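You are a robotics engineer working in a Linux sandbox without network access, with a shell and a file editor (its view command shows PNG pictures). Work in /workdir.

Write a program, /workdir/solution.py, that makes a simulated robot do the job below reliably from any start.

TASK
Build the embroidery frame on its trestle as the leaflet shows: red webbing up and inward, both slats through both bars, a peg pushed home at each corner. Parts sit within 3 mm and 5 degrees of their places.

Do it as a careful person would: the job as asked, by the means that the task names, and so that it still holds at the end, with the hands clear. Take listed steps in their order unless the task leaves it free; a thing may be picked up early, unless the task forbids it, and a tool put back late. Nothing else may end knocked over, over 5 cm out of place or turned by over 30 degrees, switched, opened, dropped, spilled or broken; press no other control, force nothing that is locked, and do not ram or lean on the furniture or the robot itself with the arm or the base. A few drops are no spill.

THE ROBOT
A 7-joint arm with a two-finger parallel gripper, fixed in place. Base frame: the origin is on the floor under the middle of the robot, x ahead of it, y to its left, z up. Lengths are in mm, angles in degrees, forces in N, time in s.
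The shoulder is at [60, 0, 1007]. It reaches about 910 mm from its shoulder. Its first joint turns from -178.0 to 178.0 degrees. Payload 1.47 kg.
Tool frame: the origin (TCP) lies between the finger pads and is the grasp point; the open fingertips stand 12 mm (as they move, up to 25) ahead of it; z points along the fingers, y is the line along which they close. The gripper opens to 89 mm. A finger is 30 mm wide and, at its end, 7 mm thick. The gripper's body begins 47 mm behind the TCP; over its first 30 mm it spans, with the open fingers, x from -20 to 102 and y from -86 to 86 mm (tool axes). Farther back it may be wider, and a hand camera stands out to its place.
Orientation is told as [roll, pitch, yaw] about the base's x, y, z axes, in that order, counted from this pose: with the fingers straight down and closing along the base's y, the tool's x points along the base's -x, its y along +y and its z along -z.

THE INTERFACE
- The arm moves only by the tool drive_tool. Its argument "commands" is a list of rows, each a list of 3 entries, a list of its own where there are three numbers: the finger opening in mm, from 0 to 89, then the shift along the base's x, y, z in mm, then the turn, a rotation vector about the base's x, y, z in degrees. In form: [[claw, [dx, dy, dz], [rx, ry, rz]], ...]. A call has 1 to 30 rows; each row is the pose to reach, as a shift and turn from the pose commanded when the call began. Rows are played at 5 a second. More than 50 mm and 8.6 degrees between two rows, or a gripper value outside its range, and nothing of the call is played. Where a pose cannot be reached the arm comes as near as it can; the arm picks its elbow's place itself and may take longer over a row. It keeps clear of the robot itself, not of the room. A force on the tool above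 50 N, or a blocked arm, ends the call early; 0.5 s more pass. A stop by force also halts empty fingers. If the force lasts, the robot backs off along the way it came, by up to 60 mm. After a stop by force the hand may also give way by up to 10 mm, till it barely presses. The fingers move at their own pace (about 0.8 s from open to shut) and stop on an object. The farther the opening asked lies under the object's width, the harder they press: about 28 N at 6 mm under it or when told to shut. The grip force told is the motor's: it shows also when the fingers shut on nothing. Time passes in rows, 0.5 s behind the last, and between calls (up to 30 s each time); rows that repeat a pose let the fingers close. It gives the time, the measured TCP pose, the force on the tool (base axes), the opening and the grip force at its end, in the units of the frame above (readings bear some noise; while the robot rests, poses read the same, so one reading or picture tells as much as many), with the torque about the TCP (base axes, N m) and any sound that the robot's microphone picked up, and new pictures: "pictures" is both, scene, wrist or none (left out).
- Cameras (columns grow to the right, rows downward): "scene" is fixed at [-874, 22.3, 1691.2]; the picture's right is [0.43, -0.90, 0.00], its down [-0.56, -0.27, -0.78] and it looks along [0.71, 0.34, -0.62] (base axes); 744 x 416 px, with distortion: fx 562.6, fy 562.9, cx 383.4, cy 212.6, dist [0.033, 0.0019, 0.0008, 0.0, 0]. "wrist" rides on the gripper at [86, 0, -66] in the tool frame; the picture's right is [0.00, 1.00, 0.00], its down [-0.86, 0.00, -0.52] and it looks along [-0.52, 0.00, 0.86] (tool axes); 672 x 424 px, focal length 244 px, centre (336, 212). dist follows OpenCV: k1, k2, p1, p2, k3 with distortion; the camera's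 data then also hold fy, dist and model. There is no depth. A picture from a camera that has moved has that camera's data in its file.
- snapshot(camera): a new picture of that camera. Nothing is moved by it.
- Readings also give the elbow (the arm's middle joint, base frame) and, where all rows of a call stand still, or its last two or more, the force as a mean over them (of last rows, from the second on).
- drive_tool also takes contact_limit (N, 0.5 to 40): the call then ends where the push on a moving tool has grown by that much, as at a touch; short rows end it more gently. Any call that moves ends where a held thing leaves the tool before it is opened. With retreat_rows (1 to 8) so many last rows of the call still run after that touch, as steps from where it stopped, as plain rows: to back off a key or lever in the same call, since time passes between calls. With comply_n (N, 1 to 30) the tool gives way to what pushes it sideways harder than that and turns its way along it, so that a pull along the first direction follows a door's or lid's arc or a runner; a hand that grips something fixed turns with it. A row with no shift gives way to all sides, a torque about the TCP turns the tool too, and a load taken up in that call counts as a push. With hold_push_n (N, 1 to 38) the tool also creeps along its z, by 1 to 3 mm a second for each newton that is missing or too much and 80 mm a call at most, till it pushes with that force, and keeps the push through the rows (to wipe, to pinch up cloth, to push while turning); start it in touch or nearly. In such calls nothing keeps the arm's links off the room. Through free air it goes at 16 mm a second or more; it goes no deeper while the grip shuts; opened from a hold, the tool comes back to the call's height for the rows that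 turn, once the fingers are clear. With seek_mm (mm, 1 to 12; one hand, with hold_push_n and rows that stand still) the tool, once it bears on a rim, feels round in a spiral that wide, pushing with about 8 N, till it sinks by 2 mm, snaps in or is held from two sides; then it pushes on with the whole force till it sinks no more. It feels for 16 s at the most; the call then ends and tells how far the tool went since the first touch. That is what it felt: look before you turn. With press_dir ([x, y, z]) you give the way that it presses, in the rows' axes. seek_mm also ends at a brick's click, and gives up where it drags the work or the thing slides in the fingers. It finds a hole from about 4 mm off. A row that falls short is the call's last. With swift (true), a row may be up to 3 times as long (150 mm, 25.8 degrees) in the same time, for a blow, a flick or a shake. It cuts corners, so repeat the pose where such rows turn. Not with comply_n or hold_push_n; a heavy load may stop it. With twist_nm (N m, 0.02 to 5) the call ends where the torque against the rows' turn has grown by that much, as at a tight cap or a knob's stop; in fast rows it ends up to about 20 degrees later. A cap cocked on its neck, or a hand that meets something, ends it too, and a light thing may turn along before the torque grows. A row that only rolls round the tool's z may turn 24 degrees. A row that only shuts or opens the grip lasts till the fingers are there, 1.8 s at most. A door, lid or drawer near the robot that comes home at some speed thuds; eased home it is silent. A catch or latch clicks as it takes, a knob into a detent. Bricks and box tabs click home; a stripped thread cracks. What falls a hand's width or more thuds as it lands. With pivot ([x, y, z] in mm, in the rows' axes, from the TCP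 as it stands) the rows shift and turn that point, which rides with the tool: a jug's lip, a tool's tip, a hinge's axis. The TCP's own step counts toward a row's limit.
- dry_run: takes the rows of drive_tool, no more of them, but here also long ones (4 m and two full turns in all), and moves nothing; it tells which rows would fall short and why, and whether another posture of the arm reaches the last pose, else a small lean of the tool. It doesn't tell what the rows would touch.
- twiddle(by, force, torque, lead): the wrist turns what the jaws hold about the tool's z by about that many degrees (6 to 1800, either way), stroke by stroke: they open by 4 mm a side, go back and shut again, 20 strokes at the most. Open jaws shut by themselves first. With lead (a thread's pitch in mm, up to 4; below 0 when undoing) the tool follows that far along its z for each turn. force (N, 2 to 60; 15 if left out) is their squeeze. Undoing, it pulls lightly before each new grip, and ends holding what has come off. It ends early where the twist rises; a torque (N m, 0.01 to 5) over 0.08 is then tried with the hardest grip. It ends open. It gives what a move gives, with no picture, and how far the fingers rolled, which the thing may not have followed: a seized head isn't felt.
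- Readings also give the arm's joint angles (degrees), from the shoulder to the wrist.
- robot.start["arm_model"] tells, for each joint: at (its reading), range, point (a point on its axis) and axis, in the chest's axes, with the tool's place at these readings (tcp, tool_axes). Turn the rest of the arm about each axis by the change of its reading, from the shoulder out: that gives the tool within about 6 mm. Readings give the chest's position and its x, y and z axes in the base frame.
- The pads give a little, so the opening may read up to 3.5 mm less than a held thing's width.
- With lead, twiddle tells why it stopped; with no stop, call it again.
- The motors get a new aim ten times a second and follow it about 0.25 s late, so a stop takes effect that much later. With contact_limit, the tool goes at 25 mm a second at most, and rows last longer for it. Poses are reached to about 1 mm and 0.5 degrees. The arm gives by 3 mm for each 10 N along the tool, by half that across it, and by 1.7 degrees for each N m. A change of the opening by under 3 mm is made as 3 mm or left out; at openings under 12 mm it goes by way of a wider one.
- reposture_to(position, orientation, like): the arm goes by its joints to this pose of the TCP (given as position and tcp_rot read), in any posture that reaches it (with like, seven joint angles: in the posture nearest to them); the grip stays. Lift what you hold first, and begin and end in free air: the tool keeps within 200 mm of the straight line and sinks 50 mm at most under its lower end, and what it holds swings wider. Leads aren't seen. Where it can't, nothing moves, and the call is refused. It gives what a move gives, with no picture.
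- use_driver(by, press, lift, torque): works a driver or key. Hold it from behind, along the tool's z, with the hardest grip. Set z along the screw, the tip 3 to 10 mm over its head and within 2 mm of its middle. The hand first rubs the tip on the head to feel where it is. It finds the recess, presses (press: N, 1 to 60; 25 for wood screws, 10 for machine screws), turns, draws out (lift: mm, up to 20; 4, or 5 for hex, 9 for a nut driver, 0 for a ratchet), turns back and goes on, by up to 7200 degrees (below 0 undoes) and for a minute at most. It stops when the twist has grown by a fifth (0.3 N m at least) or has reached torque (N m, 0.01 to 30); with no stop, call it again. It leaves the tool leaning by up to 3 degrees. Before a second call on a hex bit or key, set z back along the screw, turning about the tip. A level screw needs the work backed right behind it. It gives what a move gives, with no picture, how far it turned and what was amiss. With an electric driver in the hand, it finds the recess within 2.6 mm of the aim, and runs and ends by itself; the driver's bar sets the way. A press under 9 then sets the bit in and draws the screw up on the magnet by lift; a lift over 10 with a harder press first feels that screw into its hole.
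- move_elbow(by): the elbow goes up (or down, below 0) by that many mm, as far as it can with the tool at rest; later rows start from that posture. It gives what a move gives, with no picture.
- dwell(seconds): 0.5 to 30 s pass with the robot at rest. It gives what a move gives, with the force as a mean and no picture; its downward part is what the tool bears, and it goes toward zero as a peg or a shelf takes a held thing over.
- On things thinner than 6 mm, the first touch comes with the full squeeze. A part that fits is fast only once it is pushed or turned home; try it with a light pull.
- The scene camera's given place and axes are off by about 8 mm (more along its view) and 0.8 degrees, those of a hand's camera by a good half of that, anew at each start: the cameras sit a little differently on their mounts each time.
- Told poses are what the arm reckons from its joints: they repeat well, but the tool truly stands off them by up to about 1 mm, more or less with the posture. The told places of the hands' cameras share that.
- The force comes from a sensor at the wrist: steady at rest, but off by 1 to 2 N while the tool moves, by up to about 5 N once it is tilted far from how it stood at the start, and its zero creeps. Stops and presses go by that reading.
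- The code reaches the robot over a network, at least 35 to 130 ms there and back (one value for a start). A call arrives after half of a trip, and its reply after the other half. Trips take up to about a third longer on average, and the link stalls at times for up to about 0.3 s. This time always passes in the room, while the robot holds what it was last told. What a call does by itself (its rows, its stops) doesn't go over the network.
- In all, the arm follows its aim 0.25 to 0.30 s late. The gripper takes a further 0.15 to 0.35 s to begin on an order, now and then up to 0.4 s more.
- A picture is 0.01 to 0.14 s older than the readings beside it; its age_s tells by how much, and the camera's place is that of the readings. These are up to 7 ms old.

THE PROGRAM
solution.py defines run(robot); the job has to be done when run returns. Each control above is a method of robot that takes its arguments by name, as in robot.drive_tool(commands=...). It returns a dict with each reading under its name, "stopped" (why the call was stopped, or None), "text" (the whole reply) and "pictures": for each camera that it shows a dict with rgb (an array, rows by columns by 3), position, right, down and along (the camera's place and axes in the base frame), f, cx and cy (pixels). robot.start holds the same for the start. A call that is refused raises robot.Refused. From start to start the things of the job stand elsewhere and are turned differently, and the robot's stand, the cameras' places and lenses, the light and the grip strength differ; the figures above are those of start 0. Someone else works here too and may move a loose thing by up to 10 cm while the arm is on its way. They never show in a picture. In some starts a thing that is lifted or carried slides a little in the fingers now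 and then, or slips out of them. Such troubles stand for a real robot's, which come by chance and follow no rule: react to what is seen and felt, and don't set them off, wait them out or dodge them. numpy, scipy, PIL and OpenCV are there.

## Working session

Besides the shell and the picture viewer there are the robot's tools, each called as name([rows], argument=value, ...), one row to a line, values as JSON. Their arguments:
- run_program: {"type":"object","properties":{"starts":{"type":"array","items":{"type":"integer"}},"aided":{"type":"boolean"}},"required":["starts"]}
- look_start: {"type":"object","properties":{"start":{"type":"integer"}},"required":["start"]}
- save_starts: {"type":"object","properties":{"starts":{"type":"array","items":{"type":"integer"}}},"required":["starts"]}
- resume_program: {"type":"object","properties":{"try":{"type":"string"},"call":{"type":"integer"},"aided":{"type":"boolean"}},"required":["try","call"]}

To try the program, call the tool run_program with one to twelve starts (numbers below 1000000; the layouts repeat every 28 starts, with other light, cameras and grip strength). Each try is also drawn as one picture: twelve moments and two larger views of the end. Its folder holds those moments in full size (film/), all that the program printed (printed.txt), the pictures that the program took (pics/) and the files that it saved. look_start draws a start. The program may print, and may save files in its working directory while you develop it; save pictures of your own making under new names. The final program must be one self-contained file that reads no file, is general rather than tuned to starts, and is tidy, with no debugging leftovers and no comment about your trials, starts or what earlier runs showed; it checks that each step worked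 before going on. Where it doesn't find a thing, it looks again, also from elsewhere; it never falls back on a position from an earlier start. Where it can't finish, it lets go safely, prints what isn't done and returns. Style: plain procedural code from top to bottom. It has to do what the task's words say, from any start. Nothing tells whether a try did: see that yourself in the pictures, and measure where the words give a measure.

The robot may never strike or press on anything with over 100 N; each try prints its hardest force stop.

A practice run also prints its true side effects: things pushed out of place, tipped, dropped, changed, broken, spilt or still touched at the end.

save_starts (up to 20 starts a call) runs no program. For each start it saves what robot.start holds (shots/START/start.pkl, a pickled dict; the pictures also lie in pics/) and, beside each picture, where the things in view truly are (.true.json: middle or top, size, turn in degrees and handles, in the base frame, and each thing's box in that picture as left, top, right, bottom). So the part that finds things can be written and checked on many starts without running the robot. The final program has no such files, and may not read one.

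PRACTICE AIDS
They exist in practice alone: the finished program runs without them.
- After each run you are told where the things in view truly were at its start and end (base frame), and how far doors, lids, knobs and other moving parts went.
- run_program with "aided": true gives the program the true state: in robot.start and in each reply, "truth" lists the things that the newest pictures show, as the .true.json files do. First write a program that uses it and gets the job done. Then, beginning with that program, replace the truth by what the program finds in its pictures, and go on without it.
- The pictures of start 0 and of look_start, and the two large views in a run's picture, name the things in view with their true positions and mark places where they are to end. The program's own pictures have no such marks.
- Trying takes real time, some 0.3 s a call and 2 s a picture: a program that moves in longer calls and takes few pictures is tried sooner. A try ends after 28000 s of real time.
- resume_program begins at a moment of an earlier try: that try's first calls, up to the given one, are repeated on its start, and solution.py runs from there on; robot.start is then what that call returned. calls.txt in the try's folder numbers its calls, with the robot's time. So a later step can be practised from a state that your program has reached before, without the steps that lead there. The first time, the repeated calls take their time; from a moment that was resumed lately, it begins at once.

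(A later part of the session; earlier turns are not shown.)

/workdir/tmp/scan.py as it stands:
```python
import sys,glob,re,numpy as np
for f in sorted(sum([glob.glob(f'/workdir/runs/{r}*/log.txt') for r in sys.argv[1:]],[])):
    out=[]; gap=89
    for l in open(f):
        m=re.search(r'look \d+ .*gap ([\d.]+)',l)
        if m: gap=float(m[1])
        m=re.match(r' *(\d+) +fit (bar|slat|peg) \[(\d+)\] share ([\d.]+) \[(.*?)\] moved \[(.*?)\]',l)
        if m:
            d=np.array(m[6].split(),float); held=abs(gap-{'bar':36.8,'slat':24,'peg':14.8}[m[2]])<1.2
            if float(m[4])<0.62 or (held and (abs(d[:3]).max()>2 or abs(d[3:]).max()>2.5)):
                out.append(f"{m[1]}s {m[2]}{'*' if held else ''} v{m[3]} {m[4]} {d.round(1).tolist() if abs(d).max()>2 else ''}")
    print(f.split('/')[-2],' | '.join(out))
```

```bash
cd /workdir; F="see_peg|fit trestle|out_of|fit bar|fit slat|easiest|find_parts|fit block|claw 89"; awk '$1>=474 && $1<=520' runs/026_start43/log.txt | grep -vE "$F" | cut -c1-150 | sed -E 's/ +/ /g' | head -30; python3 tmp/scan.py 026 | tail -40
```

```text
 478 reposture [330.4 -99.57 278.92] [ 15 -12 -3 130 26 37 -51] like off 1.0
 478 look 71 tool [329.98 -99.42 278.62 24.29 24.16 -87.56] gap 88.9
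 478 find_pegs () [[470, 116, 8, 89, 17, 17], [271, 206, 8, 11, -122, -122]]
 478 plan_peg 4.4 [470. 116. 8. 89. 17. 17.] ((27, 15, np.True_), 'tilt 25', 'skew -0')
 478 plan_peg 5.1 [ 271. 206. 8. 11. -122. -122.] ((27, 15, False), 'tilt 30', 'skew 0')
 482 reposture [440.73 65.51 105.79] [15 40 0 88 0 33 0] like off 1.0
 482 look 72 tool [ 440.8 65.58 105.99 20.76 12.12 -118.58] gap 88.9
 482 find_pegs () [[271, 207, 8, 11, -122, -122], [470, 115, 8, 89, 17, 17]]
 482 fit peg [72] share 1.00 [470.11 115.09 7.57 88.88 16.71 16.73] moved [-0.01 -0.02 0.02 -0.01 -0.02 -0. ]
 482 plan_peg 4.4 [470. 115. 8. 89. 17. 17.] ((27, 15, np.True_), 'tilt 25', 'skew 0')
 484 claw 27 27.0 F [ 0.8 -0.3 0.1]
 488 reposture [471.09 113.1 113.8 ] [ 10 59 -1 52 26 57 112] like off 3.0
 488 look 73 tool [470.8 113.24 113.8 24.06 -16.65 109.53] gap 27.0
 488 fit peg [73] share 1.00 [470.12 115.19 7.54 88.73 16.73 16.79] moved [ 0.04 -0.03 -0.1 -0.14 0.06 -0. ]
 491 move True limit 4 [470.32 113.61 61.8 ] miss [ 0.01 0.1 -0.14] [-0.43 0.07 -0.21] F [ 0.7 -0.2 0.1] [ 10 63 0 53 26 53 110]
 492 look 74 tool [470.67 113.54 62.7 24.17 -16.44 109.2 ] gap 27.0
 492 fit peg [74] share 0.00 [470.12 115.19 7.54 88.73 16.73 16.79] moved [ 0. 0. 0. -0. 0. 0.]
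 492 MISHAP the peg is no longer where it was
 493 claw 37.0 36.9 F [ 0.6 -0.1 0. ]
 495 move True limit None [470.52 113.52 149. ] miss [-0. -0. 0.] [-0.14 0. -1.1 ] F [ 0.7 -0.1 -0.1] [ 10 57 -1 49 25 62 114]
 500 reposture [-20.14 -54.06 178.78] [ 52 -1 11 133 -44 34 83] like off 11.0
 501 look 75 tool [ -20.14 -54.06 178.68 32.12 18.81 -116.54] gap 88.9
 501 CHECK doubted []
 506 reposture [330.55 -99.28 278.62] [ 14 -12 -2 131 27 37 -51] like off 1.0
 506 look 76 tool [330.33 -99.07 278.42 24.45 24.16 -87.57] gap 88.9
 506 find_pegs () [[467, 58, 8, 89, 18, 18], [272, 206, 8, 11, -122, -122]]
 506 plan_peg 0.7 [467. 58. 8. 89. 18. 18.] ((27, 15, np.True_), 'tilt 25', 'skew -0')
 506 plan_peg 5.1 [ 272. 206. 8. 11. -122. -122.] ((27, 15, False), 'tilt 30', 'skew -0')
 510 reposture [435.09 8.52 105.67] [ 22 31 -10 103 10 26 -6] like off 0.0
 511 look 77 tool [ 435.09 8.67 105.77 21.38 11.6 -120.49] gap 88.9
026_start30 52s bar* v11 1.00 [1.0, -0.0, -1.8, 0.2, -3.6, 0.0] | 192s slat* v34 0.85 [1.0, -0.4, -3.3, 0.1, -0.2, 0.3] | 192s slat* v34 0.84 [0.6, -0.4, -4.0, 0.0, 3.6, 0.4] | 192s slat* v34 0.84 [0.9, -0.5, -0.2, 0.0, 3.6, 0.4] | 192s slat* v34 0.79 [1.5, -0.4, -2.2, 0.1, -3.4, 0.3] | 192s slat* v34 0.89 [1.0, -0.4, 1.0, 0.0, -3.8, 0.3] | 192s slat* v34 0.87 [-6.0, -0.4, -3.2, 0.1, -0.2, 0.3] | 192s slat* v34 0.85 [-6.0, -0.4, 0.4, 0.0, -0.0, 0.3] | 192s slat* v34 0.85 [-6.3, -0.4, -3.5, 0.0, 3.6, 0.4] | 192s slat* v34 0.84 [-6.0, -0.5, 0.3, 0.0, 3.6, 0.4] | 192s slat* v34 0.79 [-5.5, -0.4, -2.6, 0.1, -3.4, 0.3] | 192s slat* v34 0.90 [-5.9, -0.4, 0.6, 0.0, -3.8, 0.3] | 192s slat* v34 0.83 [7.9, -0.4, -3.3, 0.1, -0.2, 0.4] | 192s slat* v34 0.22  | 192s slat* v34 0.47 [1.5, -0.5, -1.5, 0.1, 2.6, 0.4] | 192s slat* v34 0.22 [-0.0, -0.5, 0.2, 0.1, 3.0, 0.4] | 192s slat*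 v34 0.81 [8.4, -0.4, -1.9, 0.1, -3.6, 0.3] | 192s slat* v34 0.86 [8.0, -0.4, 1.5, 0.0, -3.8, 0.3] | 273s peg* v46 0.88 [-2.4, -0.1, 1.6, -0.3, 1.6, 0.0]
026_start33 96s bar* v17 0.85 [1.5, -0.2, -0.5, 0.1, -6.3, 0.1] | 96s bar* v17 0.87 [-1.2, -0.2, 0.4, 0.1, 7.5, -0.1] | 96s bar* v17 0.83 [2.9, -0.2, -0.7, 0.1, -12.8, 0.1] | 96s bar* v17 0.91 [-2.4, -0.2, 1.1, -0.0, 14.0, -0.2] | 96s bar* v17 0.87 [0.1, -0.2, 3.8, 0.0, 0.5, -0.0] | 96s bar* v17 0.86 [1.0, -0.2, 3.4, 0.1, -6.5, 0.1] | 96s bar* v17 0.87 [-0.7, -0.2, 4.4, 0.0, 7.5, -0.1] | 96s bar* v17 0.83 [1.9, -0.2, 3.1, 0.1, -13.4, 0.1] | 96s bar* v17 0.91 [-1.5, -0.2, 4.9, 0.0, 14.4, -0.2] | 96s bar* v17 0.85 [0.1, -1.0, -0.1, -3.9, 0.7, -0.1] | 96s bar* v17 0.83 [1.6, -1.0, -0.5, -3.9, -6.3, -0.1] | 96s bar* v17 0.87 [-1.2, -1.0, 0.4, -3.9, 7.5, -0.1] | 96s bar* v17 0.80 [2.9, -1.0, -0.7, -3.9, -12.8, -0.0] | 96s bar* v17 0.88 [-2.4, -1.0, 1.1, -4.0, 14.1, -0.2] | 96s bar* v17 0.87 [0.1, -0.7, 3.8, -3.9, 0.5, -0.1] | 96s bar* v17 0.85 [1.0, -0.7, 3.4, -3.9, -6.5, -0.1] | 96s bar* v17 0.87 [-0.7, -0.7, 4.3, -3.9, 7.6, -0.2] | 96s bar* v17 0.82 [1.9, -0.7, 3.0, -3.9, -13.4, -0.0] | 96s bar* v17 0.89 [-1.5, -0.7, 4.9, -4.0, 14.4, -0.2] | 96s bar* v17 0.88 [0.2, 0.6, -0.1, 4.0, 0.6, 0.1] | 96s bar* v17 0.85 [1.5, 0.6, -0.4, 4.0, -6.3, 0.2] | 96s bar* v17 0.87 [-1.2, 0.6, 0.5, 4.0, 7.5, -0.0] | 96s bar* v17 0.83 [2.9, 0.6, -0.6, 4.0, -12.8, 0.3] | 96s bar* v17 0.91 [-2.4, 0.5, 1.2, 4.0, 14.1, -0.2] | 96s bar* v17 0.88 [0.1, 0.3, 3.9, 4.0, 0.5, 0.1] | 96s bar* v17 0.87 [1.0, 0.4, 3.4, 4.0, -6.6, 0.2] | 96s bar* v17 0.92 [-0.7, 0.3, 4.4, 4.0, 7.6, -0.0] | 96s bar* v17 0.85 [1.9, 0.4, 3.1, 4.0, -13.4, 0.3] | 96s bar* v17 0.92 [-1.5, 0.3, 5.0, 4.0, 14.4, -0.2] | 96s bar* v17 0.86 [0.2, -7.2, -0.0, 0.1, 0.6, -0.0] | 96s bar*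 v17 0.83 [1.5, -7.2, -0.4, 0.1, -6.2, 0.1] | 96s bar* v17 0.87 [-1.2, -7.2, 0.5, 0.1, 7.5, -0.1] | 96s bar* v17 0.82 [2.9, -7.2, -0.6, 0.1, -12.7, 0.1] | 96s bar* v17 0.90 [-2.4, -7.2, 1.2, 0.0, 14.2, -0.2] | 96s bar* v17 0.88 [0.1, -7.2, 3.9, 0.0, 0.5, -0.0] | 96s bar* v17 0.86 [1.0, -7.2, 3.4, 0.1, -6.5, 0.0] | 96s bar* v17 0.87 [-0.7, -7.2, 4.4, 0.0, 7.5, -0.1] | 96s bar* v17 0.83 [1.9, -7.2, 3.1, 0.1, -13.4, 0.1] | 96s bar* v17 0.92 [-1.5, -7.2, 5.0, 0.0, 14.5, -0.2] | 96s bar* v17 0.85 [0.1, -8.0, 0.4, -3.9, 0.6, -0.1] | 96s bar* v17 0.66 [1.4, -7.0, -0.3, -3.9, -5.6, -0.1] | 96s bar* v17 0.88 [-1.2, -8.0, 1.0, -3.9, 7.5, -0.1] | 96s bar* v17 0.80 [2.8, -8.0, -0.2, -3.9, -12.8, -0.0] | 96s bar* v17 0.34 [-0.7, 4.4, 1.5, -3.5, 5.4, 0.0] | 96s bar* v17 0.87 [0.1, -7.7, 4.4, -3.9, 0.5, -0.1] | 96s bar* v17 0.85 [0.9, -7.7, 3.9, -3.9, -6.5, -0.1] | 96s bar* v17 0.87 [-0.7, -7.7, 4.9, -3.9, 7.5, -0.2] | 96s bar* v17 0.83 [1.8, -7.7, 3.6, -3.9, -13.4, -0.0] | 96s bar* v17 0.89 [-1.4, -7.7, 5.4, -4.0, 14.5, -0.2] | 96s bar* v17 0.88 [0.2, -6.4, -0.5, 4.0, 0.6, 0.1] | 96s bar* v17 0.85 [1.6, -6.4, -0.8, 4.0, -6.3, 0.2] | 96s bar* v17 0.87 [-1.2, -6.4, 0.1, 4.0, 7.5, -0.0] | 96s bar* v17 0.82 [2.9, -6.4, -1.0, 4.0, -12.7, 0.3] | 96s bar* v17 0.91 [-2.5, -6.5, 0.8, 4.0, 14.2, -0.2] | 96s bar* v17 0.88 [0.1, -6.6, 3.4, 4.0, 0.5, 0.1] | 96s bar* v17 0.88 [1.0, -6.6, 3.0, 4.0, -6.5, 0.2] | 96s bar* v17 0.88 [-0.7, -6.7, 4.0, 4.0, 7.5, -0.0] | 96s bar* v17 0.85 [2.0, -6.6, 2.7, 4.0, -13.4, 0.3] | 96s bar* v17 0.92 [-1.5, -6.7, 4.6, 4.0, 14.4, -0.2] | 96s bar* v17 0.83 [0.1, 2.9, 0.6, 0.5, 0.6, -0.0] | 96s bar* v17 0.85 [1.6, 6.8, -0.5, 0.1, -6.3, 0.1] | 96s bar* v17 0.87 [-1.2, 6.8, 0.4, 0.0, 7.5, -0.1] | 96s bar* v17 0.82 [2.9, 6.8, -0.7, 0.1, -12.9, 0.1] | 96s bar* v17 0.86 [-2.1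, 3.0, 2.0, 0.5, 13.6, -0.2] | 96s bar* v17 0.58 [0.0, 0.0, 3.9, 0.2, 0.8, -0.0] | 96s bar* v17 0.82 [0.8, 3.3, 3.9, 0.4, -6.0, 0.1] | 96s bar* v17 0.81 [-0.6, 3.8, 4.9, 0.4, 7.3, -0.1] | 96s bar* v17 0.59 [1.7, 0.0, 3.2, 0.2, -12.4, 0.2] | 96s bar* v17 0.92 [-1.5, 6.8, 4.9, 0.0, 14.5, -0.2] | 96s bar* v17 0.79 [0.1, 2.1, 0.4, -3.5, 0.6, -0.1] | 96s bar* v17 0.83 [1.6, 6.0, -1.0, -3.9, -6.3, -0.1] | 96s bar* v17 0.87 [-1.2, 6.0, -0.1, -3.9, 7.6, -0.2] | 96s bar* v17 0.80 [3.0, 6.0, -1.2, -3.9, -12.9, -0.0] | 96s bar* v17 0.86 [-2.1, 2.2, 1.7, -3.5, 13.6, -0.2] | 96s bar* v17 0.80 [0.1, 3.0, 4.1, -3.5, 0.5, -0.1] | 96s bar* v17 0.85 [1.0, 6.3, 2.9, -3.9, -6.5, -0.1] | 96s bar* v17 0.87 [-0.8, 6.3, 3.8, -3.9, 7.6, -0.2] | 96s bar* v17 0.83 [2.0, 6.2, 2.5, -3.9, -13.5, -0.0] | 96s bar* v17 0.89 [-1.6, 6.3, 4.4, -4.0, 14.6, -0.2] | 96s bar* v17 0.58 [0.1, -2.5, -0.3, 4.1, 0.8, 0.1] | 96s bar* v17 0.58 [1.4, -1.1, -0.6, 4.1, -5.6, 0.2] | 96s bar* v17 0.88 [-1.0, 3.7, 1.5, 4.4, 7.2, -0.1] | 96s bar* v17 0.60 [1.6, 0.1, 0.4, 4.0, -7.6, 0.6] | 96s bar* v17 0.87 [-2.0, 3.7, 2.3, 4.4, 13.5, -0.2] | 96s bar* v17 0.84 [0.1, 4.3, 4.7, 4.4, 0.4, 0.1] | 96s bar* v17 0.86 [0.8, 4.0, 4.2, 4.4, -6.1, 0.2] | 96s bar* v17 0.81 [-0.6, 4.4, 5.3, 4.4, 7.3, -0.1] | 96s bar* v17 0.57 [1.6, -2.0, 2.7, 3.8, -11.2, 0.4] | 96s bar* v17 0.82 [-1.2, 4.4, 5.9, 4.4, 14.1, -0.2] | 134s slat* v22 0.87 [1.1, -0.1, 3.1, -0.0, -0.3, -0.1] | 134s slat* v22 0.90 [1.0, -0.1, -1.6, -0.0, 3.6, -0.1] | 134s slat* v22 0.89 [1.3, -0.1, 2.3, -0.0, 3.6, -0.1] | 134s slat* v22 0.87 [1.2, -0.1, -0.1, -0.0, -4.3, -0.0] | 134s slat* v22 0.86 [0.9, -0.1, 3.8, -0.0, -4.3, -0.0] | 134s slat* v22 0.87 [-5.9, -0.1, -0.8, -0.0, -0.3, -0.1] | 134s slat* v22 0.87 [-5.9, -0.1, 3.1, -0.0, -0.3, -0.1] | 134s slat* v22 0.90 [-6.0, -0.1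, -1.1, -0.0, 3.6, -0.1] | 134s slat* v22 0.88 [-5.7, -0.1, 2.8, -0.0, 3.6, -0.1] | 134s slat* v22 0.87 [-5.8, -0.1, -0.6, -0.0, -4.3, -0.0] | 134s slat* v22 0.87 [-6.0, -0.1, 3.3, -0.0, -4.3, -0.0] | 134s slat* v22 0.90 [8.0, -0.1, -0.7, 0.0, -0.3, -0.1] | 134s slat* v22 0.12 [-0.0, -0.1, 2.1, -0.0, 0.3, -0.1] | 134s slat* v22 0.59 [4.5, -0.1, -0.6, 0.0, 3.4, -0.1] | 134s slat* v22 0.55 [4.9, -0.1, 3.0, -0.0, 3.3, -0.1] | 134s slat* v22 0.89 [8.1, -0.1, 0.4, -0.0, -4.3, -0.0] | 134s slat* v22 0.12 [0.0, -0.1, 2.0, -0.0, -3.1, -0.0] | 284s peg* v45 0.69 [-1.1, -0.1, -0.3, 0.0, 9.2, -0.0] | 284s peg* v45 0.65 [0.8, -0.0, 1.9, -0.2, 11.0, -0.0] | 284s peg* v45 0.90 [0.3, -0.2, -0.6, -0.3, -10.9, 0.0] | 284s peg* v45 0.94 [2.0, -0.2, 1.7, -0.4, -9.8, 0.0] | 284s peg* v45 0.58  | 284s peg* v45 0.82 [-1.3, -0.2, -1.5, -0.2, 3.8, -0.0] | 284s peg* v45 0.41 [-1.1, -0.2, -0.2, -0.5, 4.4, 0.0] | 284s peg* v45 0.69 [-1.5, -0.3, -1.6, -0.1, 3.3, -0.0] | 284s peg* v45 0.79 [-0.6, -0.2, -1.5, -0.4, -6.6, -0.0] | 284s peg* v45 0.69 [2.8, 0.0, 2.5, -0.1, -2.4, 0.0] | 284s peg* v45 0.48 [0.4, -0.0, 0.8, -0.1, -10.1, 0.0] | 284s peg* v45 0.61 [2.2, 0.1, 2.7, 0.2, 8.1, -0.0] | 284s peg* v45 0.50  | 284s peg* v45 0.91 [3.7, -0.0, 2.5, -0.4, -13.0, -0.1] | 284s peg* v45 0.14 
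026_start34 63s bar* v12 0.88 [-0.9, -0.4, 0.2, -0.1, 7.1, 0.1] | 63s bar* v12 0.86 [1.6, -0.4, -0.9, -0.1, -6.1, 0.0] | 63s bar* v12 0.88 [-2.2, -0.4, 0.9, -0.1, 14.3, 0.1] | 63s bar* v12 0.84 [2.8, -0.4, -1.1, 0.0, -12.0, 0.0] | 63s bar* v12 0.88 [0.3, -0.4, 3.5, -0.1, 0.4, 0.0] | 63s bar* v12 0.88 [-0.4, -0.4, 4.1, -0.1, 7.2, 0.1] | 63s bar* v12 0.86 [1.1, -0.4, 3.0, -0.1, -6.3, 0.0] | 63s bar* v12 0.88 [-1.1, -0.4, 4.7, -0.1, 14.4, 0.1] | 63s bar* v12 0.86 [1.9, -0.4, 2.6, -0.0, -13.0, 0.0] | 63s bar* v12 0.88 [0.3, 0.4, -0.4, 3.9, 0.4, 0.1] | 63s bar* v12 0.88 [-0.9, 0.4, 0.2, 3.9, 7.1, 0.0] | 63s bar* v12 0.86 [1.6, 0.4, -0.9, 3.9, -6.2, 0.1] | 63s bar* v12 0.88 [-2.2, 0.3, 0.9, 3.9, 14.3, 0.0] | 63s bar* v12 0.85 [2.9, 0.4, -1.1, 4.0, -12.4, 0.1] | 63s bar* v12 0.88 [0.3, 0.1, 3.5, 3.9, 0.4, 0.1] | 63s bar* v12 0.88 [-0.4, 0.1, 4.1, 3.9, 7.2, 0.0] | 63s bar* v12 0.87 [1.1, 0.1, 3.0, 3.9, -6.4, 0.1] | 63s bar* v12 0.88 [-1.1, 0.0, 4.7, 3.9, 14.4, 0.0] | 63s bar* v12 0.85 [2.0, 0.1, 2.6, 3.9, -13.1, 0.1] | 63s bar* v12 0.88 [0.3, -1.2, -0.4, -4.1, 0.5, 0.0] | 63s bar* v12 0.88 [-0.9, -1.2, 0.2, -4.1, 7.2, 0.1] | 63s bar* v12 0.86 [1.6, -1.2, -0.9, -4.0, -6.0, -0.0] | 63s bar* v12 0.88 [-2.2, -1.2, 1.0, -4.0, 14.3, 0.1] | 63s bar* v12 0.83 [2.5, -1.1, -0.9, -3.8, -11.1, -0.1] | 63s bar* v12 0.88 [0.3, -0.9, 3.6, -4.1, 0.5, 0.0] | 63s bar* v12 0.88 [-0.4, -0.9, 4.1, -4.1, 7.3, 0.1] | 63s bar* v12 0.86 [1.1, -0.9, 3.0, -4.1, -6.3, -0.0] | 63s bar* v12 0.88 [-1.1, -0.9, 4.8, -4.1, 14.4, 0.1] | 63s bar* v12 0.86 [1.9, -0.9, 2.7, -4.0, -12.8, -0.1] | 63s bar* v12 0.88 [0.3, 6.6, -0.4, -0.1, 0.5, 0.0] | 63s bar* v12 0.88 [-0.9, 6.6, 0.2, -0.1, 7.1, 0.1] | 63s bar* v12 0.86 [1.6, 6.6, -0.9, -0.1, -6.0, 0.0] | 63s bar* v12 0.88 [-2.2, 6.6, 0.9, -0.1, 14.2, 0.1] | 63s bar* v12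 0.86 [2.8, 6.6, -1.1, 0.0, -12.1, 0.0] | 63s bar* v12 0.74 [0.3, 4.1, 2.9, 0.2, 0.4, 0.0] | 63s bar* v12 0.88 [-0.4, 6.6, 4.1, -0.1, 7.2, 0.1] | 63s bar* v12 0.87 [1.1, 6.6, 3.0, -0.1, -6.3, 0.0] | 63s bar* v12 0.88 [-1.1, 6.6, 4.7, -0.1, 14.4, 0.1] | 63s bar* v12 0.86 [2.0, 6.6, 2.6, -0.1, -13.0, 0.0] | 63s bar* v12 0.88 [0.3, 7.4, 0.0, 3.9, 0.4, 0.1] | 63s bar* v12 0.78 [-1.0, 6.0, 0.2, 4.1, 7.2, 0.0] | 63s bar* v12 0.75 [1.6, 4.8, -1.2, 4.2, -5.9, 0.1] | 63s bar* v12 0.88 [-2.1, 7.3, 1.4, 3.9, 14.2, 0.0] | 63s bar* v12 0.85 [2.9, 7.4, -0.7, 4.0, -12.5, 0.1] | 63s bar* v12 0.88 [0.3, 7.1, 4.0, 3.9, 0.4, 0.1] | 63s bar* v12 0.88 [-0.4, 7.0, 4.6, 3.9, 7.2, 0.0] | 63s bar* v12 0.76 [1.1, 5.4, 2.9, 4.0, -6.2, 0.1] | 63s bar* v12 0.88 [-1.1, 7.0, 5.2, 3.9, 14.4, 0.0] | 63s bar* v12 0.86 [1.9, 7.1, 3.1, 3.9, -13.2, 0.1] | 63s bar* v12 0.88 [0.3, 5.8, -0.9, -4.1, 0.5, 0.0] | 63s bar* v12 0.88 [-1.0, 5.8, -0.2, -4.1, 7.1, 0.1] | 63s bar* v12 0.86 [1.6, 5.8, -1.3, -4.0, -6.0, -0.0] | 63s bar* v12 0.88 [-2.2, 5.8, 0.5, -4.0, 14.1, 0.1] | 63s bar* v12 0.83 [2.6, 5.9, -1.4, -3.8, -11.1, -0.1] | 63s bar* v12 0.88 [0.3, 6.1, 3.1, -4.1, 0.5, 0.0] | 63s bar* v12 0.88 [-0.4, 6.1, 3.7, -4.1, 7.2, 0.1] | 63s bar* v12 0.86 [1.1, 6.1, 2.6, -4.1, -6.2, -0.0] | 63s bar* v12 0.88 [-1.2, 6.1, 4.3, -4.1, 14.4, 0.1] | 63s bar* v12 0.86 [2.0, 6.1, 2.2, -4.0, -12.8, -0.1] | 63s bar* v12 0.88 [0.3, -7.4, -0.5, -0.1, 0.5, 0.0] | 63s bar* v12 0.78 [0.1, -2.5, 0.8, -0.9, 2.7, 0.1] | 63s bar* v12 0.86 [1.6, -7.4, -0.9, -0.1, -6.2, 0.0] | 63s bar* v12 0.78 [-1.2, -2.5, 1.5, -0.9, 10.6, 0.2] | 63s bar* v12 0.84 [2.8, -7.4, -1.1, 0.1, -11.9, 0.0] | 63s bar* v12 0.88 [0.3, -7.4, 3.5, -0.1, 0.4, 0.0] | 63s bar* v12 0.88 [-0.4, -7.4, 4.1, -0.1, 7.3, 0.1] | 63s bar* v12 0.86 [1.1, -7.4, 3.0, -0.1, -6.3, 0.0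] | 63s bar* v12 0.88 [-1.2, -7.4, 4.7, -0.1, 14.5, 0.1] | 63s bar* v12 0.58 [1.8, 2.1, 2.2, 0.2, -11.6, 0.0] | 63s bar* v12 0.88 [0.3, -6.6, -1.0, 3.9, 0.4, 0.1] | 63s bar* v12 0.78 [0.1, -1.7, 0.6, 3.0, 2.7, -0.0] | 63s bar* v12 0.86 [1.7, -6.6, -1.4, 3.9, -6.3, 0.1] | 63s bar* v12 0.88 [-2.3, -6.6, 0.4, 3.9, 14.3, 0.0] | 63s bar* v12 0.85 [3.0, -6.5, -1.6, 4.0, -12.4, 0.1] | 63s bar* v12 0.88 [0.3, -6.9, 3.0, 3.9, 0.4, 0.1] | 63s bar* v12 0.88 [-0.5, -6.9, 3.6, 3.9, 7.3, 0.0] | 63s bar* v12 0.87 [1.1, -6.9, 2.5, 3.9, -6.4, 0.1] | 63s bar* v12 0.88 [-1.2, -6.9, 4.2, 3.9, 14.5, 0.0] | 63s bar* v12 0.85 [2.0, -6.8, 2.1, 3.9, -13.2, 0.1] | 63s bar* v12 0.88 [0.3, -8.2, 0.1, -4.1, 0.5, 0.0] | 63s bar* v12 0.88 [-0.9, -8.1, 0.7, -4.1, 7.2, 0.1] | 63s bar* v12 0.86 [1.5, -8.2, -0.4, -4.0, -6.0, -0.0] | 63s bar* v12 0.88 [-2.1, -8.1, 1.5, -4.0, 14.2, 0.1] | 63s bar* v12 0.55 [2.4, 1.9, -1.3, -3.7, -10.1, -0.1] | 63s bar* v12 0.88 [0.3, -7.9, 4.0, -4.1, 0.5, 0.0] | 63s bar* v12 0.74 [0.6, -4.3, 4.5, -4.8, 2.9, 0.3] | 63s bar* v12 0.86 [1.0, -7.9, 3.5, -4.1, -6.2, -0.0] | 63s bar* v12 0.74 [-0.2, -4.4, 5.1, -4.7, 10.8, 0.3] | 63s bar* v12 0.86 [1.8, -7.9, 3.2, -4.0, -12.6, -0.1] | 116s bar* v21 0.88 [1.1, -0.1, -0.7, 0.2, -6.2, 0.0] | 116s bar* v21 0.88 [-1.6, -0.1, 0.5, 0.2, 7.6, -0.0] | 116s bar* v21 0.87 [2.5, -0.1, -1.1, 0.1, -13.2, 0.0] | 116s bar* v21 0.87 [-2.7, -0.2, 1.4, 0.3, 14.4, -0.1] | 116s bar* v21 0.87 [-0.3, -0.1, 3.8, 0.2, 0.7, -0.0] | 116s bar* v21 0.88 [0.6, -0.1, 3.2, 0.2, -6.4, 0.0] | 116s bar* v21 0.86 [-1.0, -0.1, 4.4, 0.3, 7.8, -0.0] | 116s bar* v21 0.88 [1.5, -0.1, 2.7, 0.2, -13.6, 0.0] | 116s bar* v21 0.88 [-1.6, -0.1, 5.2, 0.3, 14.6, -0.1] | 116s bar* v21 0.87 [-0.3, -0.9, -0.2, -3.8, 0.7, -0.0] | 116s bar* v21 0.88 [1.1, -0.9, -0.7, -3.8, -6.3, -0.0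] | 116s bar* v21 0.88 [-1.5, -0.9, 0.6, -3.7, 7.6, -0.0] | 116s bar* v21 0.87 [2.5, -0.9, -1.0, -3.8, -13.2, -0.1] | 116s bar* v21 0.87 [-2.7, -0.9, 1.4, -3.7, 14.4, -0.0] | 116s bar* v21 0.87 [-0.3, -0.6, 3.8, -3.8, 0.7, -0.0] | 116s bar* v21 0.88 [0.6, -0.6, 3.2, -3.8, -6.4, -0.0] | 116s bar* v21 0.88 [-1.0, -0.6, 4.5, -3.7, 7.7, -0.0] | 116s bar* v21 0.88 [1.5, -0.6, 2.8, -3.8, -13.6, -0.1] | 116s bar* v21 0.88 [-1.6, -0.6, 5.2, -3.7, 14.6, -0.0] | 116s bar* v21 0.87 [-0.3, 0.6, -0.2, 4.2, 0.8, 0.0] | 116s bar* v21 0.88 [1.1, 0.7, -0.7, 4.2, -6.2, 0.1] | 116s bar* v21 0.88 [-1.6, 0.6, 0.5, 4.2, 7.6, -0.0] | 116s bar* v21 0.88 [2.5, 0.7, -1.1, 4.1, -13.1, 0.1] | 116s bar* v21 0.87 [-2.7, 0.6, 1.4, 4.2, 14.3, -0.1] | 116s bar* v21 0.87 [-0.3, 0.4, 3.7, 4.2, 0.8, 0.0] | 116s bar* v21 0.88 [0.6, 0.4, 3.2, 4.2, -6.4, 0.1] | 116s bar* v21 0.88 [-1.0, 0.4, 4.4, 4.2, 7.8, -0.0] | 116s bar* v21 0.87 [1.5, 0.4, 2.7, 4.1, -13.5, 0.1] | 116s bar* v21 0.88 [-1.6, 0.3, 5.2, 4.3, 14.6, -0.1] | 116s bar* v21 0.87 [-0.3, -7.1, -0.2, 0.2, 0.8, -0.0] | 116s bar* v21 0.88 [1.1, -7.1, -0.7, 0.2, -6.2, 0.0] | 116s bar* v21 0.88 [-1.5, -7.1, 0.5, 0.3, 7.5, -0.0] | 116s bar* v21 0.87 [2.5, -7.1, -1.1, 0.1, -13.2, 0.0] | 116s bar* v21 0.88 [-2.7, -7.1, 1.3, 0.3, 14.4, -0.1] | 116s bar* v21 0.87 [-0.3, -7.1, 3.8, 0.2, 0.7, -0.0] | 116s bar* v21 0.88 [0.6, -7.1, 3.2, 0.2, -6.4, 0.0] | 116s bar* v21 0.88 [-1.0, -7.1, 4.4, 0.3, 7.7, -0.0] | 116s bar* v21 0.88 [1.5, -7.1, 2.7, 0.2, -13.6, 0.0] | 116s bar* v21 0.88 [-1.7, -7.1, 5.2, 0.3, 14.6, -0.1] | 116s bar* v21 0.87 [-0.3, -7.9, 0.3, -3.8, 0.8, -0.0] | 116s bar* v21 0.88 [1.1, -7.9, -0.2, -3.8, -6.2, -0.0] | 116s bar* v21 0.82 [-1.4, -6.0, 0.5, -4.0, 7.1, -0.0] | 116s bar* v21 0.88 [2.5, -7.9, -0.6, -3.8, -13.3, -0.1] | 116s bar* v21 0.42 [-1.2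, 4.3, 1.5, -3.6, 6.3, 0.2] | 116s bar* v21 0.87 [-0.3, -7.6, 4.3, -3.8, 0.7, -0.0] | 116s bar* v21 0.79 [0.6, -5.8, 3.2, -4.0, -6.4, -0.1] | 116s bar* v21 0.88 [-1.0, -7.6, 5.0, -3.7, 7.7, -0.0] | 116s bar* v21 0.88 [1.4, -7.6, 3.2, -3.8, -13.6, -0.0] | 116s bar* v21 0.88 [-1.6, -7.6, 5.7, -3.7, 14.6, -0.0] | 116s bar* v21 0.87 [-0.3, -6.3, -0.7, 4.2, 0.8, 0.0] | 116s bar* v21 0.88 [1.1, -6.3, -1.2, 4.2, -6.1, 0.1] | 116s bar* v21 0.88 [-1.6, -6.4, 0.0, 4.2, 7.6, -0.0] | 116s bar* v21 0.56 [1.7, 5.1, -0.4, 4.2, -9.6, 0.3] | 116s bar* v21 0.88 [-2.8, -6.4, 0.9, 4.2, 14.4, -0.1] | 116s bar* v21 0.87 [-0.3, -6.6, 3.3, 4.2, 0.8, 0.0] | 116s bar* v21 0.88 [0.6, -6.6, 2.7, 4.2, -6.3, 0.1] | 116s bar* v21 0.88 [-1.1, -6.6, 3.9, 4.2, 7.7, -0.0] | 116s bar* v21 0.87 [1.6, -6.6, 2.2, 4.1, -13.5, 0.1] | 116s bar* v21 0.88 [-1.7, -6.7, 4.7, 4.3, 14.6, -0.1] | 116s bar* v21 0.87 [-0.3, 6.9, -0.2, 0.2, 0.8, -0.0] | 116s bar* v21 0.88 [1.1, 6.9, -0.7, 0.2, -6.2, 0.0] | 116s bar* v21 0.88 [-1.6, 6.9, 0.5, 0.2, 7.7, -0.0] | 116s bar* v21 0.87 [2.5, 6.9, -1.1, 0.1, -13.2, 0.0] | 116s bar* v21 0.67 [-1.1, 3.6, 2.0, 0.5, 6.2, -0.1] | 116s bar* v21 0.87 [-0.3, 6.9, 3.8, 0.2, 0.7, -0.0] | 116s bar* v21 0.87 [0.6, 6.9, 3.2, 0.2, -6.4, 0.0] | 116s bar* v21 0.88 [-1.0, 6.9, 4.4, 0.3, 7.7, -0.0] | 116s bar* v21 0.87 [1.5, 6.9, 2.7, 0.2, -13.5, 0.0] | 116s bar* v21 0.65 [-0.0, 4.3, 5.6, 0.4, 6.3, -0.1] | 116s bar* v21 0.87 [-0.3, 6.1, -0.6, -3.8, 0.7, -0.0] | 116s bar* v21 0.88 [1.2, 6.1, -1.2, -3.8, -6.3, -0.0] | 116s bar* v21 0.88 [-1.6, 6.1, 0.1, -3.7, 7.7, -0.0] | 116s bar* v21 0.87 [2.6, 6.0, -1.5, -3.8, -13.3, -0.1] | 116s bar* v21 0.69 [-1.1, 2.7, 1.8, -3.4, 6.2, 0.2] | 116s bar* v21 0.87 [-0.3, 6.4, 3.3, -3.8, 0.7, -0.0] | 116s bar* v21 0.88 [0.6, 6.4, 2.8, -3.8, -6.5, -0.0] | 116s bar* v21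 0.73 [0.6, 6.1, 4.1, -3.8, -1.4, 0.3] | 116s bar* v21 0.88 [1.6, 6.3, 2.3, -3.8, -13.7, -0.0] | 116s bar* v21 0.88 [-1.7, 6.4, 4.7, -3.7, 14.6, -0.0] | 116s bar* v21 0.87 [-0.3, 7.6, 0.3, 4.2, 0.8, 0.0] | 116s bar* v21 0.58 [1.1, -2.1, -1.1, 4.1, -5.9, 0.1] | 116s bar* v21 0.88 [-1.5, 7.6, 1.0, 4.2, 7.6, -0.0] | 116s bar* v21 0.58 [2.0, -2.0, -1.3, 3.8, -10.3, 0.2] | 116s bar* v21 0.65 [-1.0, 4.3, 2.2, 4.4, 6.3, -0.4] | 116s bar* v21 0.87 [-0.3, 7.4, 4.2, 4.2, 0.8, 0.0] | 116s bar* v21 0.88 [0.5, 7.4, 3.7, 4.2, -6.3, 0.1] | 116s bar* v21 0.88 [-1.0, 7.3, 4.9, 4.2, 7.7, -0.0] | 116s bar* v21 0.58 [1.5, -1.6, 2.2, 3.9, -12.5, 0.1] | 116s bar* v21 0.65 [-0.0, 5.0, 5.8, 4.4, 6.3, -0.4] | 224s slat* v38 0.87 [-0.2, 0.2, 3.9, -0.1, -0.2, 0.0] | 224s slat* v38 0.88 [-0.3, 0.2, -0.8, -0.1, 3.8, 0.0] | 224s slat* v38 0.90 [-0.0, 0.2, 3.1, -0.2, 3.8, 0.0] | 224s slat* v38 0.86 [-0.1, 0.2, 0.7, -0.0, -4.0, 0.0] | 224s slat* v38 0.87 [-0.3, 0.2, 4.6, -0.1, -4.0, 0.0] | 224s slat* v38 0.12  | 224s slat* v38 0.87 [-7.1, 0.2, 3.9, -0.1, -0.1, 0.0] | 224s slat* v38 0.88 [-7.2, 0.2, -0.3, -0.1, 3.8, 0.0] | 224s slat* v38 0.90 [-7.0, 0.2, 3.6, -0.2, 3.8, 0.0] | 224s slat* v38 0.49 [-5.1, 0.2, -0.3, -0.0, -3.8, 0.0] | 224s slat* v38 0.86 [-7.3, 0.2, 4.1, -0.1, -4.0, 0.0] | 224s slat* v38 0.86 [6.8, 0.2, -0.1, -0.1, -0.1, 0.0] | 224s slat* v38 0.89 [6.8, 0.2, 3.8, -0.1, -0.2, 0.0] | 224s slat* v38 0.89 [6.6, 0.2, -1.3, -0.1, 3.8, 0.0] | 224s slat* v38 0.90 [6.9, 0.2, 2.6, -0.2, 3.8, 0.0] | 224s slat* v38 0.85 [6.8, 0.2, 1.2, -0.1, -4.0, 0.0] | 224s slat* v38 0.48 [6.7, 0.2, 3.0, 0.0, -2.7, -0.0]
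< truncated lines 34-40 >
...1, 0.2] | 88s bar* v16 0.80 [0.6, 0.4, 1.0, 3.8, -9.2, 0.3] | 88s bar* v16 0.84 [0.2, 0.3, 3.3, 3.7, -3.2, 0.0] | 88s bar* v16 0.88 [-0.3, 0.4, 3.4, 4.0, 3.0, 0.1] | 88s bar* v16 0.86 [0.5, 0.2, 3.3, 3.4, -8.2, -0.0] | 88s bar* v16 0.82 [-0.8, 0.5, 3.3, 4.4, 8.8, 0.2] | 88s bar* v16 0.77 [0.4, 0.1, 3.3, 3.2, -11.9, -0.0] | 88s bar* v16 0.86 [0.5, -0.8, -0.6, -4.2, -3.0, -0.4] | 88s bar* v16 0.88 [-0.5, -0.7, -0.7, -3.8, 2.7, -0.2] | 88s bar* v16 0.84 [0.3, -0.6, 0.5, -3.7, -4.6, -0.5] | 88s bar* v16 0.78 [-1.5, -0.7, -0.6, -3.5, 8.4, 0.0] | 88s bar* v16 0.80 [0.6, -0.7, 1.2, -3.3, -9.9, -0.5] | 88s bar* v16 0.87 [0.4, -0.6, 2.7, -3.8, -3.9, -0.3] | 88s bar* v16 0.84 [-0.1, -0.5, 2.8, -3.6, 2.2, -0.1] | 88s bar* v16 0.87 [0.7, -0.6, 2.8, -4.0, -8.8, -0.5] | 88s bar* v16 0.80 [-0.8, -0.5, 3.3, -3.5, 8.7, 0.0] | 88s bar* v16 0.82 [-0.1, -0.4, 3.8, -3.5, -11.0, -0.5] | 88s bar* v16 0.62 [-0.6, -0.0, -0.1, -0.2, 3.0, -0.0] | 88s bar* v16 0.62 [0.6, -0.0, 0.0, -0.6, -5.1, -0.4] | 88s bar* v16 0.48  | 88s bar* v16 0.82 [0.3, 6.8, 1.4, 0.2, -8.5, -0.1] | 88s bar* v16 0.86 [0.3, 6.9, 3.2, -0.2, -3.4, -0.1] | 88s bar* v16 0.61 [-0.2, 2.0, 3.0, 0.2, 2.7, -0.0] | 88s bar* v16 0.86 [0.6, 6.8, 3.1, -0.4, -8.4, -0.3] | 88s bar* v16 0.47  | 88s bar* v16 0.76 [0.4, 6.7, 3.3, -0.6, -11.7, -0.5] | 88s bar* v16 0.62 [0.2, 1.9, 0.1, 3.5, -1.9, 0.1] | 88s bar* v16 0.62 [-0.7, 2.5, 0.3, 3.6, 3.3, 0.1] | 88s bar* v16 0.61 [0.4, 0.1, 0.3, 3.2, -4.7, 0.0] | 88s bar* v16 0.48 [-0.1, 1.2, -0.7, 4.7, 1.7, -0.0] | 88s bar* v16 0.37 [0.6, -0.0, 1.4, 3.8, -10.5, 0.3] | 88s bar* v16 0.62 [0.1, 2.2, 3.4, 3.7, -2.5, 0.1] | 88s bar* v16 0.62 [-0.4, 1.8, 3.6, 3.9, 3.3, 0.1] | 88s bar* v16 0.62 [0.2, 0.2, 3.2, 3.4, -6.9, 0.0] | 88s bar* v16 0.70 [0.7, 7.7, 3.5, 4.7, 1.8, -0.0] |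 88s bar* v16 0.77 [0.2, 7.0, 3.8, 3.2, -11.4, -0.0] | 88s bar* v16 0.86 [0.5, 6.2, -0.9, -4.2, -2.8, -0.4] | 88s bar* v16 0.88 [-0.5, 6.2, -1.0, -3.9, 2.8, -0.2] | 88s bar* v16 0.84 [0.3, 6.4, 0.2, -3.7, -4.4, -0.5] | 88s bar* v16 0.79 [-1.5, 6.3, -1.0, -3.5, 8.4, 0.0] | 88s bar* v16 0.44 [0.5, 0.2, 1.3, -2.9, -9.5, -0.3] | 88s bar* v16 0.86 [0.4, 6.4, 2.5, -4.0, -3.6, -0.3] | 88s bar* v16 0.84 [-0.1, 6.5, 2.4, -3.6, 2.2, -0.1] | 88s bar* v16 0.89 [0.7, 6.4, 2.6, -4.1, -8.5, -0.5] | 88s bar* v16 0.80 [-0.8, 6.5, 2.9, -3.5, 8.7, 0.0] | 88s bar* v16 0.83 [-0.1, 6.6, 3.6, -3.6, -10.7, -0.5] | 88s bar* v16 0.86 [-0.6, -7.0, -0.4, -0.2, 3.2, -0.0] | 88s bar* v16 0.89 [0.8, -7.1, -0.2, -0.4, -6.6, -0.3] | 88s bar* v16 0.70 [-0.1, -6.7, -0.7, 0.7, 1.8, 0.1] | 88s bar* v16 0.82 [0.5, -7.1, 0.9, 0.2, -9.1, -0.1] | 88s bar* v16 0.86 [0.3, -7.1, 3.0, -0.1, -3.4, -0.1] | 88s bar* v16 0.85 [-0.2, -7.0, 2.8, 0.3, 2.5, 0.0] | 88s bar* v16 0.76 [0.2, -0.5, 3.0, -0.4, -6.7, -0.3] | 88s bar* v16 0.69 [0.5, -6.6, 1.9, 1.3, 2.0, 0.0] | 88s bar* v16 0.79 [0.3, 0.7, 3.1, -0.3, -10.9, -0.4] | 88s bar* v16 0.86 [0.4, -6.4, -0.8, 3.5, -2.6, 0.0] | 88s bar* v16 0.86 [-0.7, -6.4, -0.5, 3.6, 3.4, 0.1] | 88s bar* v16 0.86 [0.8, -6.4, -0.3, 3.2, -6.3, -0.0] | 88s bar* v16 0.55 [-0.1, -4.8, -0.7, 4.5, 1.6, 0.0] | 88s bar* v16 0.79 [0.7, -6.5, 0.4, 3.8, -9.6, 0.3] | 88s bar* v16 0.86 [0.2, -6.6, 2.8, 3.7, -3.2, 0.0] | 88s bar* v16 0.88 [-0.3, -6.6, 2.8, 4.0, 3.0, 0.1] | 88s bar* v16 0.86 [0.5, -6.7, 2.8, 3.5, -8.3, -0.0] | 88s bar* v16 0.70 [0.6, -6.2, 2.4, 4.7, 1.8, -0.0] | 88s bar* v16 0.80 [0.4, -6.8, 2.8, 3.2, -11.8, -0.0] | 88s bar* v16 0.87 [0.4, -7.8, -0.1, -4.2, -2.9, -0.4] | 88s bar* v16 0.87 [-0.5, -7.7, -0.4, -3.8, 2.6, -0.2] | 88s bar* v16 0.84 [0.1, -7.6, 1.0, -3.7, -4.3, -0.5] | 88s bar*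 v16 0.69 [-0.1, -7.4, -0.4, -3.2, 1.9, 0.3] | 88s bar* v16 0.47 [0.2, -0.7, 1.5, -2.7, -9.0, -0.4] | 88s bar* v16 0.89 [0.4, -7.5, 3.1, -3.8, -3.9, -0.3] | 88s bar* v16 0.84 [-0.2, -7.5, 3.2, -3.6, 2.2, -0.1] | 88s bar* v16 0.75 [0.5, 0.2, 2.6, -4.0, -7.2, -0.6] | 88s bar* v16 0.81 [-0.8, -7.4, 3.7, -3.5, 8.8, -0.0] | 88s bar* v16 0.63 [-0.1, -0.5, 3.7, -3.5, -10.4, -0.7] | 125s bar* v21 0.88 [0.8, -0.4, -0.4, 0.8, -5.0, -0.1] | 125s bar* v21 0.81 [-0.4, -0.8, 0.6, 0.1, 3.2, -0.4] | 125s bar* v21 0.86 [1.8, -0.4, -0.6, 0.9, -10.8, -0.0] | 125s bar* v21 0.86 [-1.8, -0.8, 1.5, 0.1, 11.9, -0.3] | 125s bar* v21 0.89 [-0.4, -0.4, 3.8, 0.6, 1.2, -0.2] | 125s bar* v21 0.88 [0.3, -0.4, 3.2, 0.7, -5.3, -0.2] | 125s bar* v21 0.89 [-0.9, -0.5, 4.4, 0.5, 7.7, -0.3] | 125s bar* v21 0.87 [1.0, -0.4, 2.7, 0.8, -11.8, -0.1] | 125s bar* v21 0.88 [-1.3, -0.6, 4.8, 0.1, 13.6, -0.3] | 125s bar* v21 0.88 [-0.4, -1.2, 0.3, -3.2, 1.3, -0.3] | 125s bar* v21 0.88 [0.7, -1.2, -0.2, -3.1, -5.0, -0.2] | 125s bar* v21 0.82 [-0.4, -1.5, 1.0, -3.6, 3.1, -0.2] | 125s bar* v21 0.86 [1.6, -1.1, -0.3, -2.9, -10.4, -0.2] | 125s bar* v21 0.83 [-2.0, -1.3, 1.8, -3.5, 12.6, -0.3] | 125s bar* v21 0.88 [-0.4, -0.9, 4.0, -3.3, 1.3, -0.3] | 125s bar* v21 0.88 [0.3, -0.9, 3.4, -3.2, -5.3, -0.3] | 125s bar* v21 0.89 [-1.0, -0.9, 4.6, -3.4, 7.9, -0.3] | 125s bar* v21 0.88 [0.9, -0.9, 3.0, -3.1, -11.7, -0.2] | 125s bar* v21 0.89 [-1.3, -1.0, 5.1, -3.6, 13.9, -0.3] | 125s bar* v21 0.88 [-0.4, 0.2, 0.0, 4.7, 1.2, -0.2] | 125s bar* v21 0.88 [0.8, 0.3, -0.5, 4.7, -5.2, -0.0] | 125s bar* v21 0.89 [-1.3, 0.2, 0.6, 4.4, 7.3, -0.3] | 125s bar* v21 0.88 [1.8, 0.3, -0.8, 4.8, -10.9, 0.1] | 125s bar* v21 0.79 [-1.8, -0.2, 1.2, 4.0, 11.2, -0.5] | 125s bar* v21 0.90 [-0.4, 0.0, 3.6, 4.5, 1.1, -0.2] | 125s bar* v21 0.88 [0.3, 0.0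, 3.0, 4.6, -5.4, -0.0] | 125s bar* v21 0.90 [-0.9, -0.1, 4.0, 4.3, 7.4, -0.3] | 125s bar* v21 0.87 [1.0, 0.1, 2.6, 4.7, -11.9, 0.1] | 125s bar* v21 0.89 [-1.3, -0.2, 4.5, 3.9, 13.1, -0.4] | 125s bar* v21 0.62 [0.7, -1.8, -0.6, 0.8, -4.4, -0.2] | 125s bar* v21 0.55 [-0.4, 1.2, 0.4, 0.2, 3.0, -0.4] | 125s bar* v21 0.86 [1.7, -7.4, -0.6, 1.0, -10.6, -0.0] | 125s bar* v21 0.44 [-1.0, 3.7, 1.3, -0.1, 8.1, -0.4] | 125s bar* v21 0.62 [-0.5, -1.6, 3.6, 0.6, 1.6, -0.2] | 125s bar* v21 0.66 [0.2, -3.9, 2.9, 0.7, -4.6, -0.2] | 125s bar* v21 0.52 [-0.0, 0.7, 3.5, -0.1, 3.1, -0.4] | 125s bar* v21 0.86 [0.9, -7.3, 2.7, 0.8, -11.5, -0.1] | 125s bar* v21 0.88 [-1.3, -7.6, 4.7, 0.1, 13.2, -0.3] | 125s bar* v21 0.62 [-0.4, -2.4, 0.4, -3.1, 1.5, -0.3] | 125s bar* v21 0.62 [0.6, -1.7, -0.4, -3.1, -4.4, -0.3] | 125s bar* v21 0.59 [-0.4, -0.6, 0.6, -3.6, 2.9, -0.3] | 125s bar* v21 0.61 [1.2, 3.5, -0.5, -2.7, -8.4, -0.2] | 125s bar* v21 0.57 [-1.7, -0.6, 1.4, -3.7, 10.8, -0.3] | 125s bar* v21 0.64 [-0.5, -4.5, 4.0, -3.2, 1.7, -0.3] | 125s bar* v21 0.62 [0.1, -1.6, 3.1, -3.2, -4.5, -0.3] | 125s bar* v21 0.53 [0.0, 1.6, 3.7, -3.9, 3.0, -0.3] | 125s bar* v21 0.61 [0.8, 4.0, 2.4, -3.1, -10.2, -0.2] | 125s bar* v21 0.62 [-1.2, -0.7, 4.9, -3.7, 13.0, -0.3] | 125s bar* v21 0.61 [-0.3, 4.6, 0.3, 4.7, 1.2, -0.2] | 125s bar* v21 0.61 [0.7, 4.9, -0.4, 4.7, -4.4, -0.0] | 125s bar* v21 0.60 [-1.0, 2.2, 0.8, 4.2, 6.0, -0.3] | 125s bar* v21 0.61 [1.6, 5.0, -0.7, 4.9, -9.2, 0.2] | 125s bar* v21 0.51 [-1.7, 4.4, 1.1, 4.0, 10.8, -0.6] | 125s bar* v21 0.64 [-0.4, -3.6, 3.0, 4.5, 1.4, -0.2] | 125s bar* v21 0.88 [0.3, -6.9, 2.6, 4.6, -5.3, -0.0] | 125s bar* v21 0.89 [-1.0, -7.0, 3.7, 4.3, 7.6, -0.3] | 125s bar* v21 0.62 [0.9, -0.8, 2.1, 4.7, -10.4, 0.1] | 125s bar* v21 0.51 [-1.0, -0.9, 3.8, 3.7, 11.0, -0.5] | 125s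 bar* v21 0.88 [-0.3, 6.5, 0.1, 0.7, 1.2, -0.2] | 125s bar* v21 0.88 [0.8, 6.5, -0.4, 0.8, -5.2, -0.1] | 125s bar* v21 0.66 [-0.5, 0.6, 0.3, 0.1, 3.1, -0.4] | 125s bar* v21 0.86 [1.8, 6.6, -0.6, 0.9, -10.7, -0.0] | 125s bar* v21 0.65 [-1.8, -0.1, 1.1, 0.2, 10.9, -0.4] | 125s bar* v21 0.96 [-0.4, 6.1, 3.3, 0.5, 1.6, -0.2] | 235s slat* v38 0.84 [-0.4, -0.4, 2.6, 0.1, -0.7, 0.2] | 235s slat* v38 0.84 [-0.5, -0.4, -1.9, 0.1, 3.2, 0.2] | 235s slat* v38 0.81 [-0.3, -0.4, 1.9, 0.1, 3.2, 0.2] | 235s slat* v38 0.82 [-0.6, -0.4, -0.2, 0.1, -4.5, 0.1] | 235s slat* v38 0.85 [-0.5, -0.4, 3.3, 0.1, -4.6, 0.2] | 235s slat* v38 0.17  | 235s slat* v38 0.83 [-7.3, -0.4, 2.6, 0.1, -0.7, 0.2] | 235s slat* v38 0.83 [-7.5, -0.4, -1.5, 0.1, 3.2, 0.2] | 235s slat* v38 0.82 [-7.2, -0.4, 2.4, 0.1, 3.2, 0.2] | 235s slat* v38 0.33 [-0.9, -0.4, -2.4, -0.0, -2.8, 0.1] | 235s slat* v38 0.86 [-7.5, -0.4, 2.8, 0.1, -4.6, 0.2] | 235s slat* v38 0.17  | 235s slat* v38 0.15  | 235s slat* v38 0.81 [6.2, -0.4, -1.9, 0.1, 3.4, 0.1] | 235s slat* v38 0.82 [6.7, -0.4, 1.5, 0.1, 3.1, 0.2] | 235s slat* v38 0.83 [6.3, -0.4, 0.4, 0.1, -4.4, 0.1] | 235s slat* v38 0.11  | 437s peg* v67 0.00  | 437s peg* v67 0.00 [2.2, 0.0, -1.2, -0.2, -0.0, 0.0] | 437s peg* v67 0.00 [-0.7, -0.1, -0.5, -0.7, 2.2, -0.0] | 437s peg* v67 0.00  | 437s peg* v67 0.00  | 437s peg* v67 0.00  | 437s peg* v67 0.00  | 437s peg* v67 0.00  | 437s peg* v67 0.00 [-4.6, -0.1, 2.6, -0.4, 2.2, -0.0] | 437s peg* v67 0.00 [-2.5, 0.0, 1.2, -0.6, 1.9, 0.0] | 437s peg* v67 0.00  | 437s peg* v67 0.00  | 437s peg* v67 0.00 [4.6, -0.2, -2.7, -0.4, 0.1, -0.0] | 437s peg* v67 0.31  | 437s peg* v67 0.00 [2.8, -0.6, -2.6, -0.0, -0.0, 0.0] | 437s peg* v67 0.18  | 437s peg* v67 0.00 [2.8, 0.4, -1.4, -0.0, 1.4, -0.0] | 437s peg* v67 0.00 [5.6, -0.8, -2.2, -0.0, 1.2, 0.0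] | 492s peg v74 0.00  | 537s peg* v81 0.00  | 537s peg* v81 0.00  | 537s peg* v81 0.00  | 537s peg* v81 0.00  | 537s peg* v81 0.00  | 537s peg* v81 0.00  | 537s peg* v81 0.00  | 537s peg* v81 0.00 [-4.6, 0.1, 2.8, 0.0, 2.2, -0.0] | 537s peg* v81 0.00  | 537s peg* v81 0.00  | 537s peg* v81 0.00  | 537s peg* v81 0.00 [4.4, -0.2, -2.6, -0.1, 0.1, -0.0] | 537s peg* v81 0.30  | 537s peg* v81 0.13  | 537s peg* v81 0.27  | 537s peg* v81 0.00 [2.9, 0.4, -1.6, -0.1, 1.8, -0.0] | 537s peg* v81 0.00 [5.5, -0.2, -2.1, -0.0, 1.5, 0.0]
```

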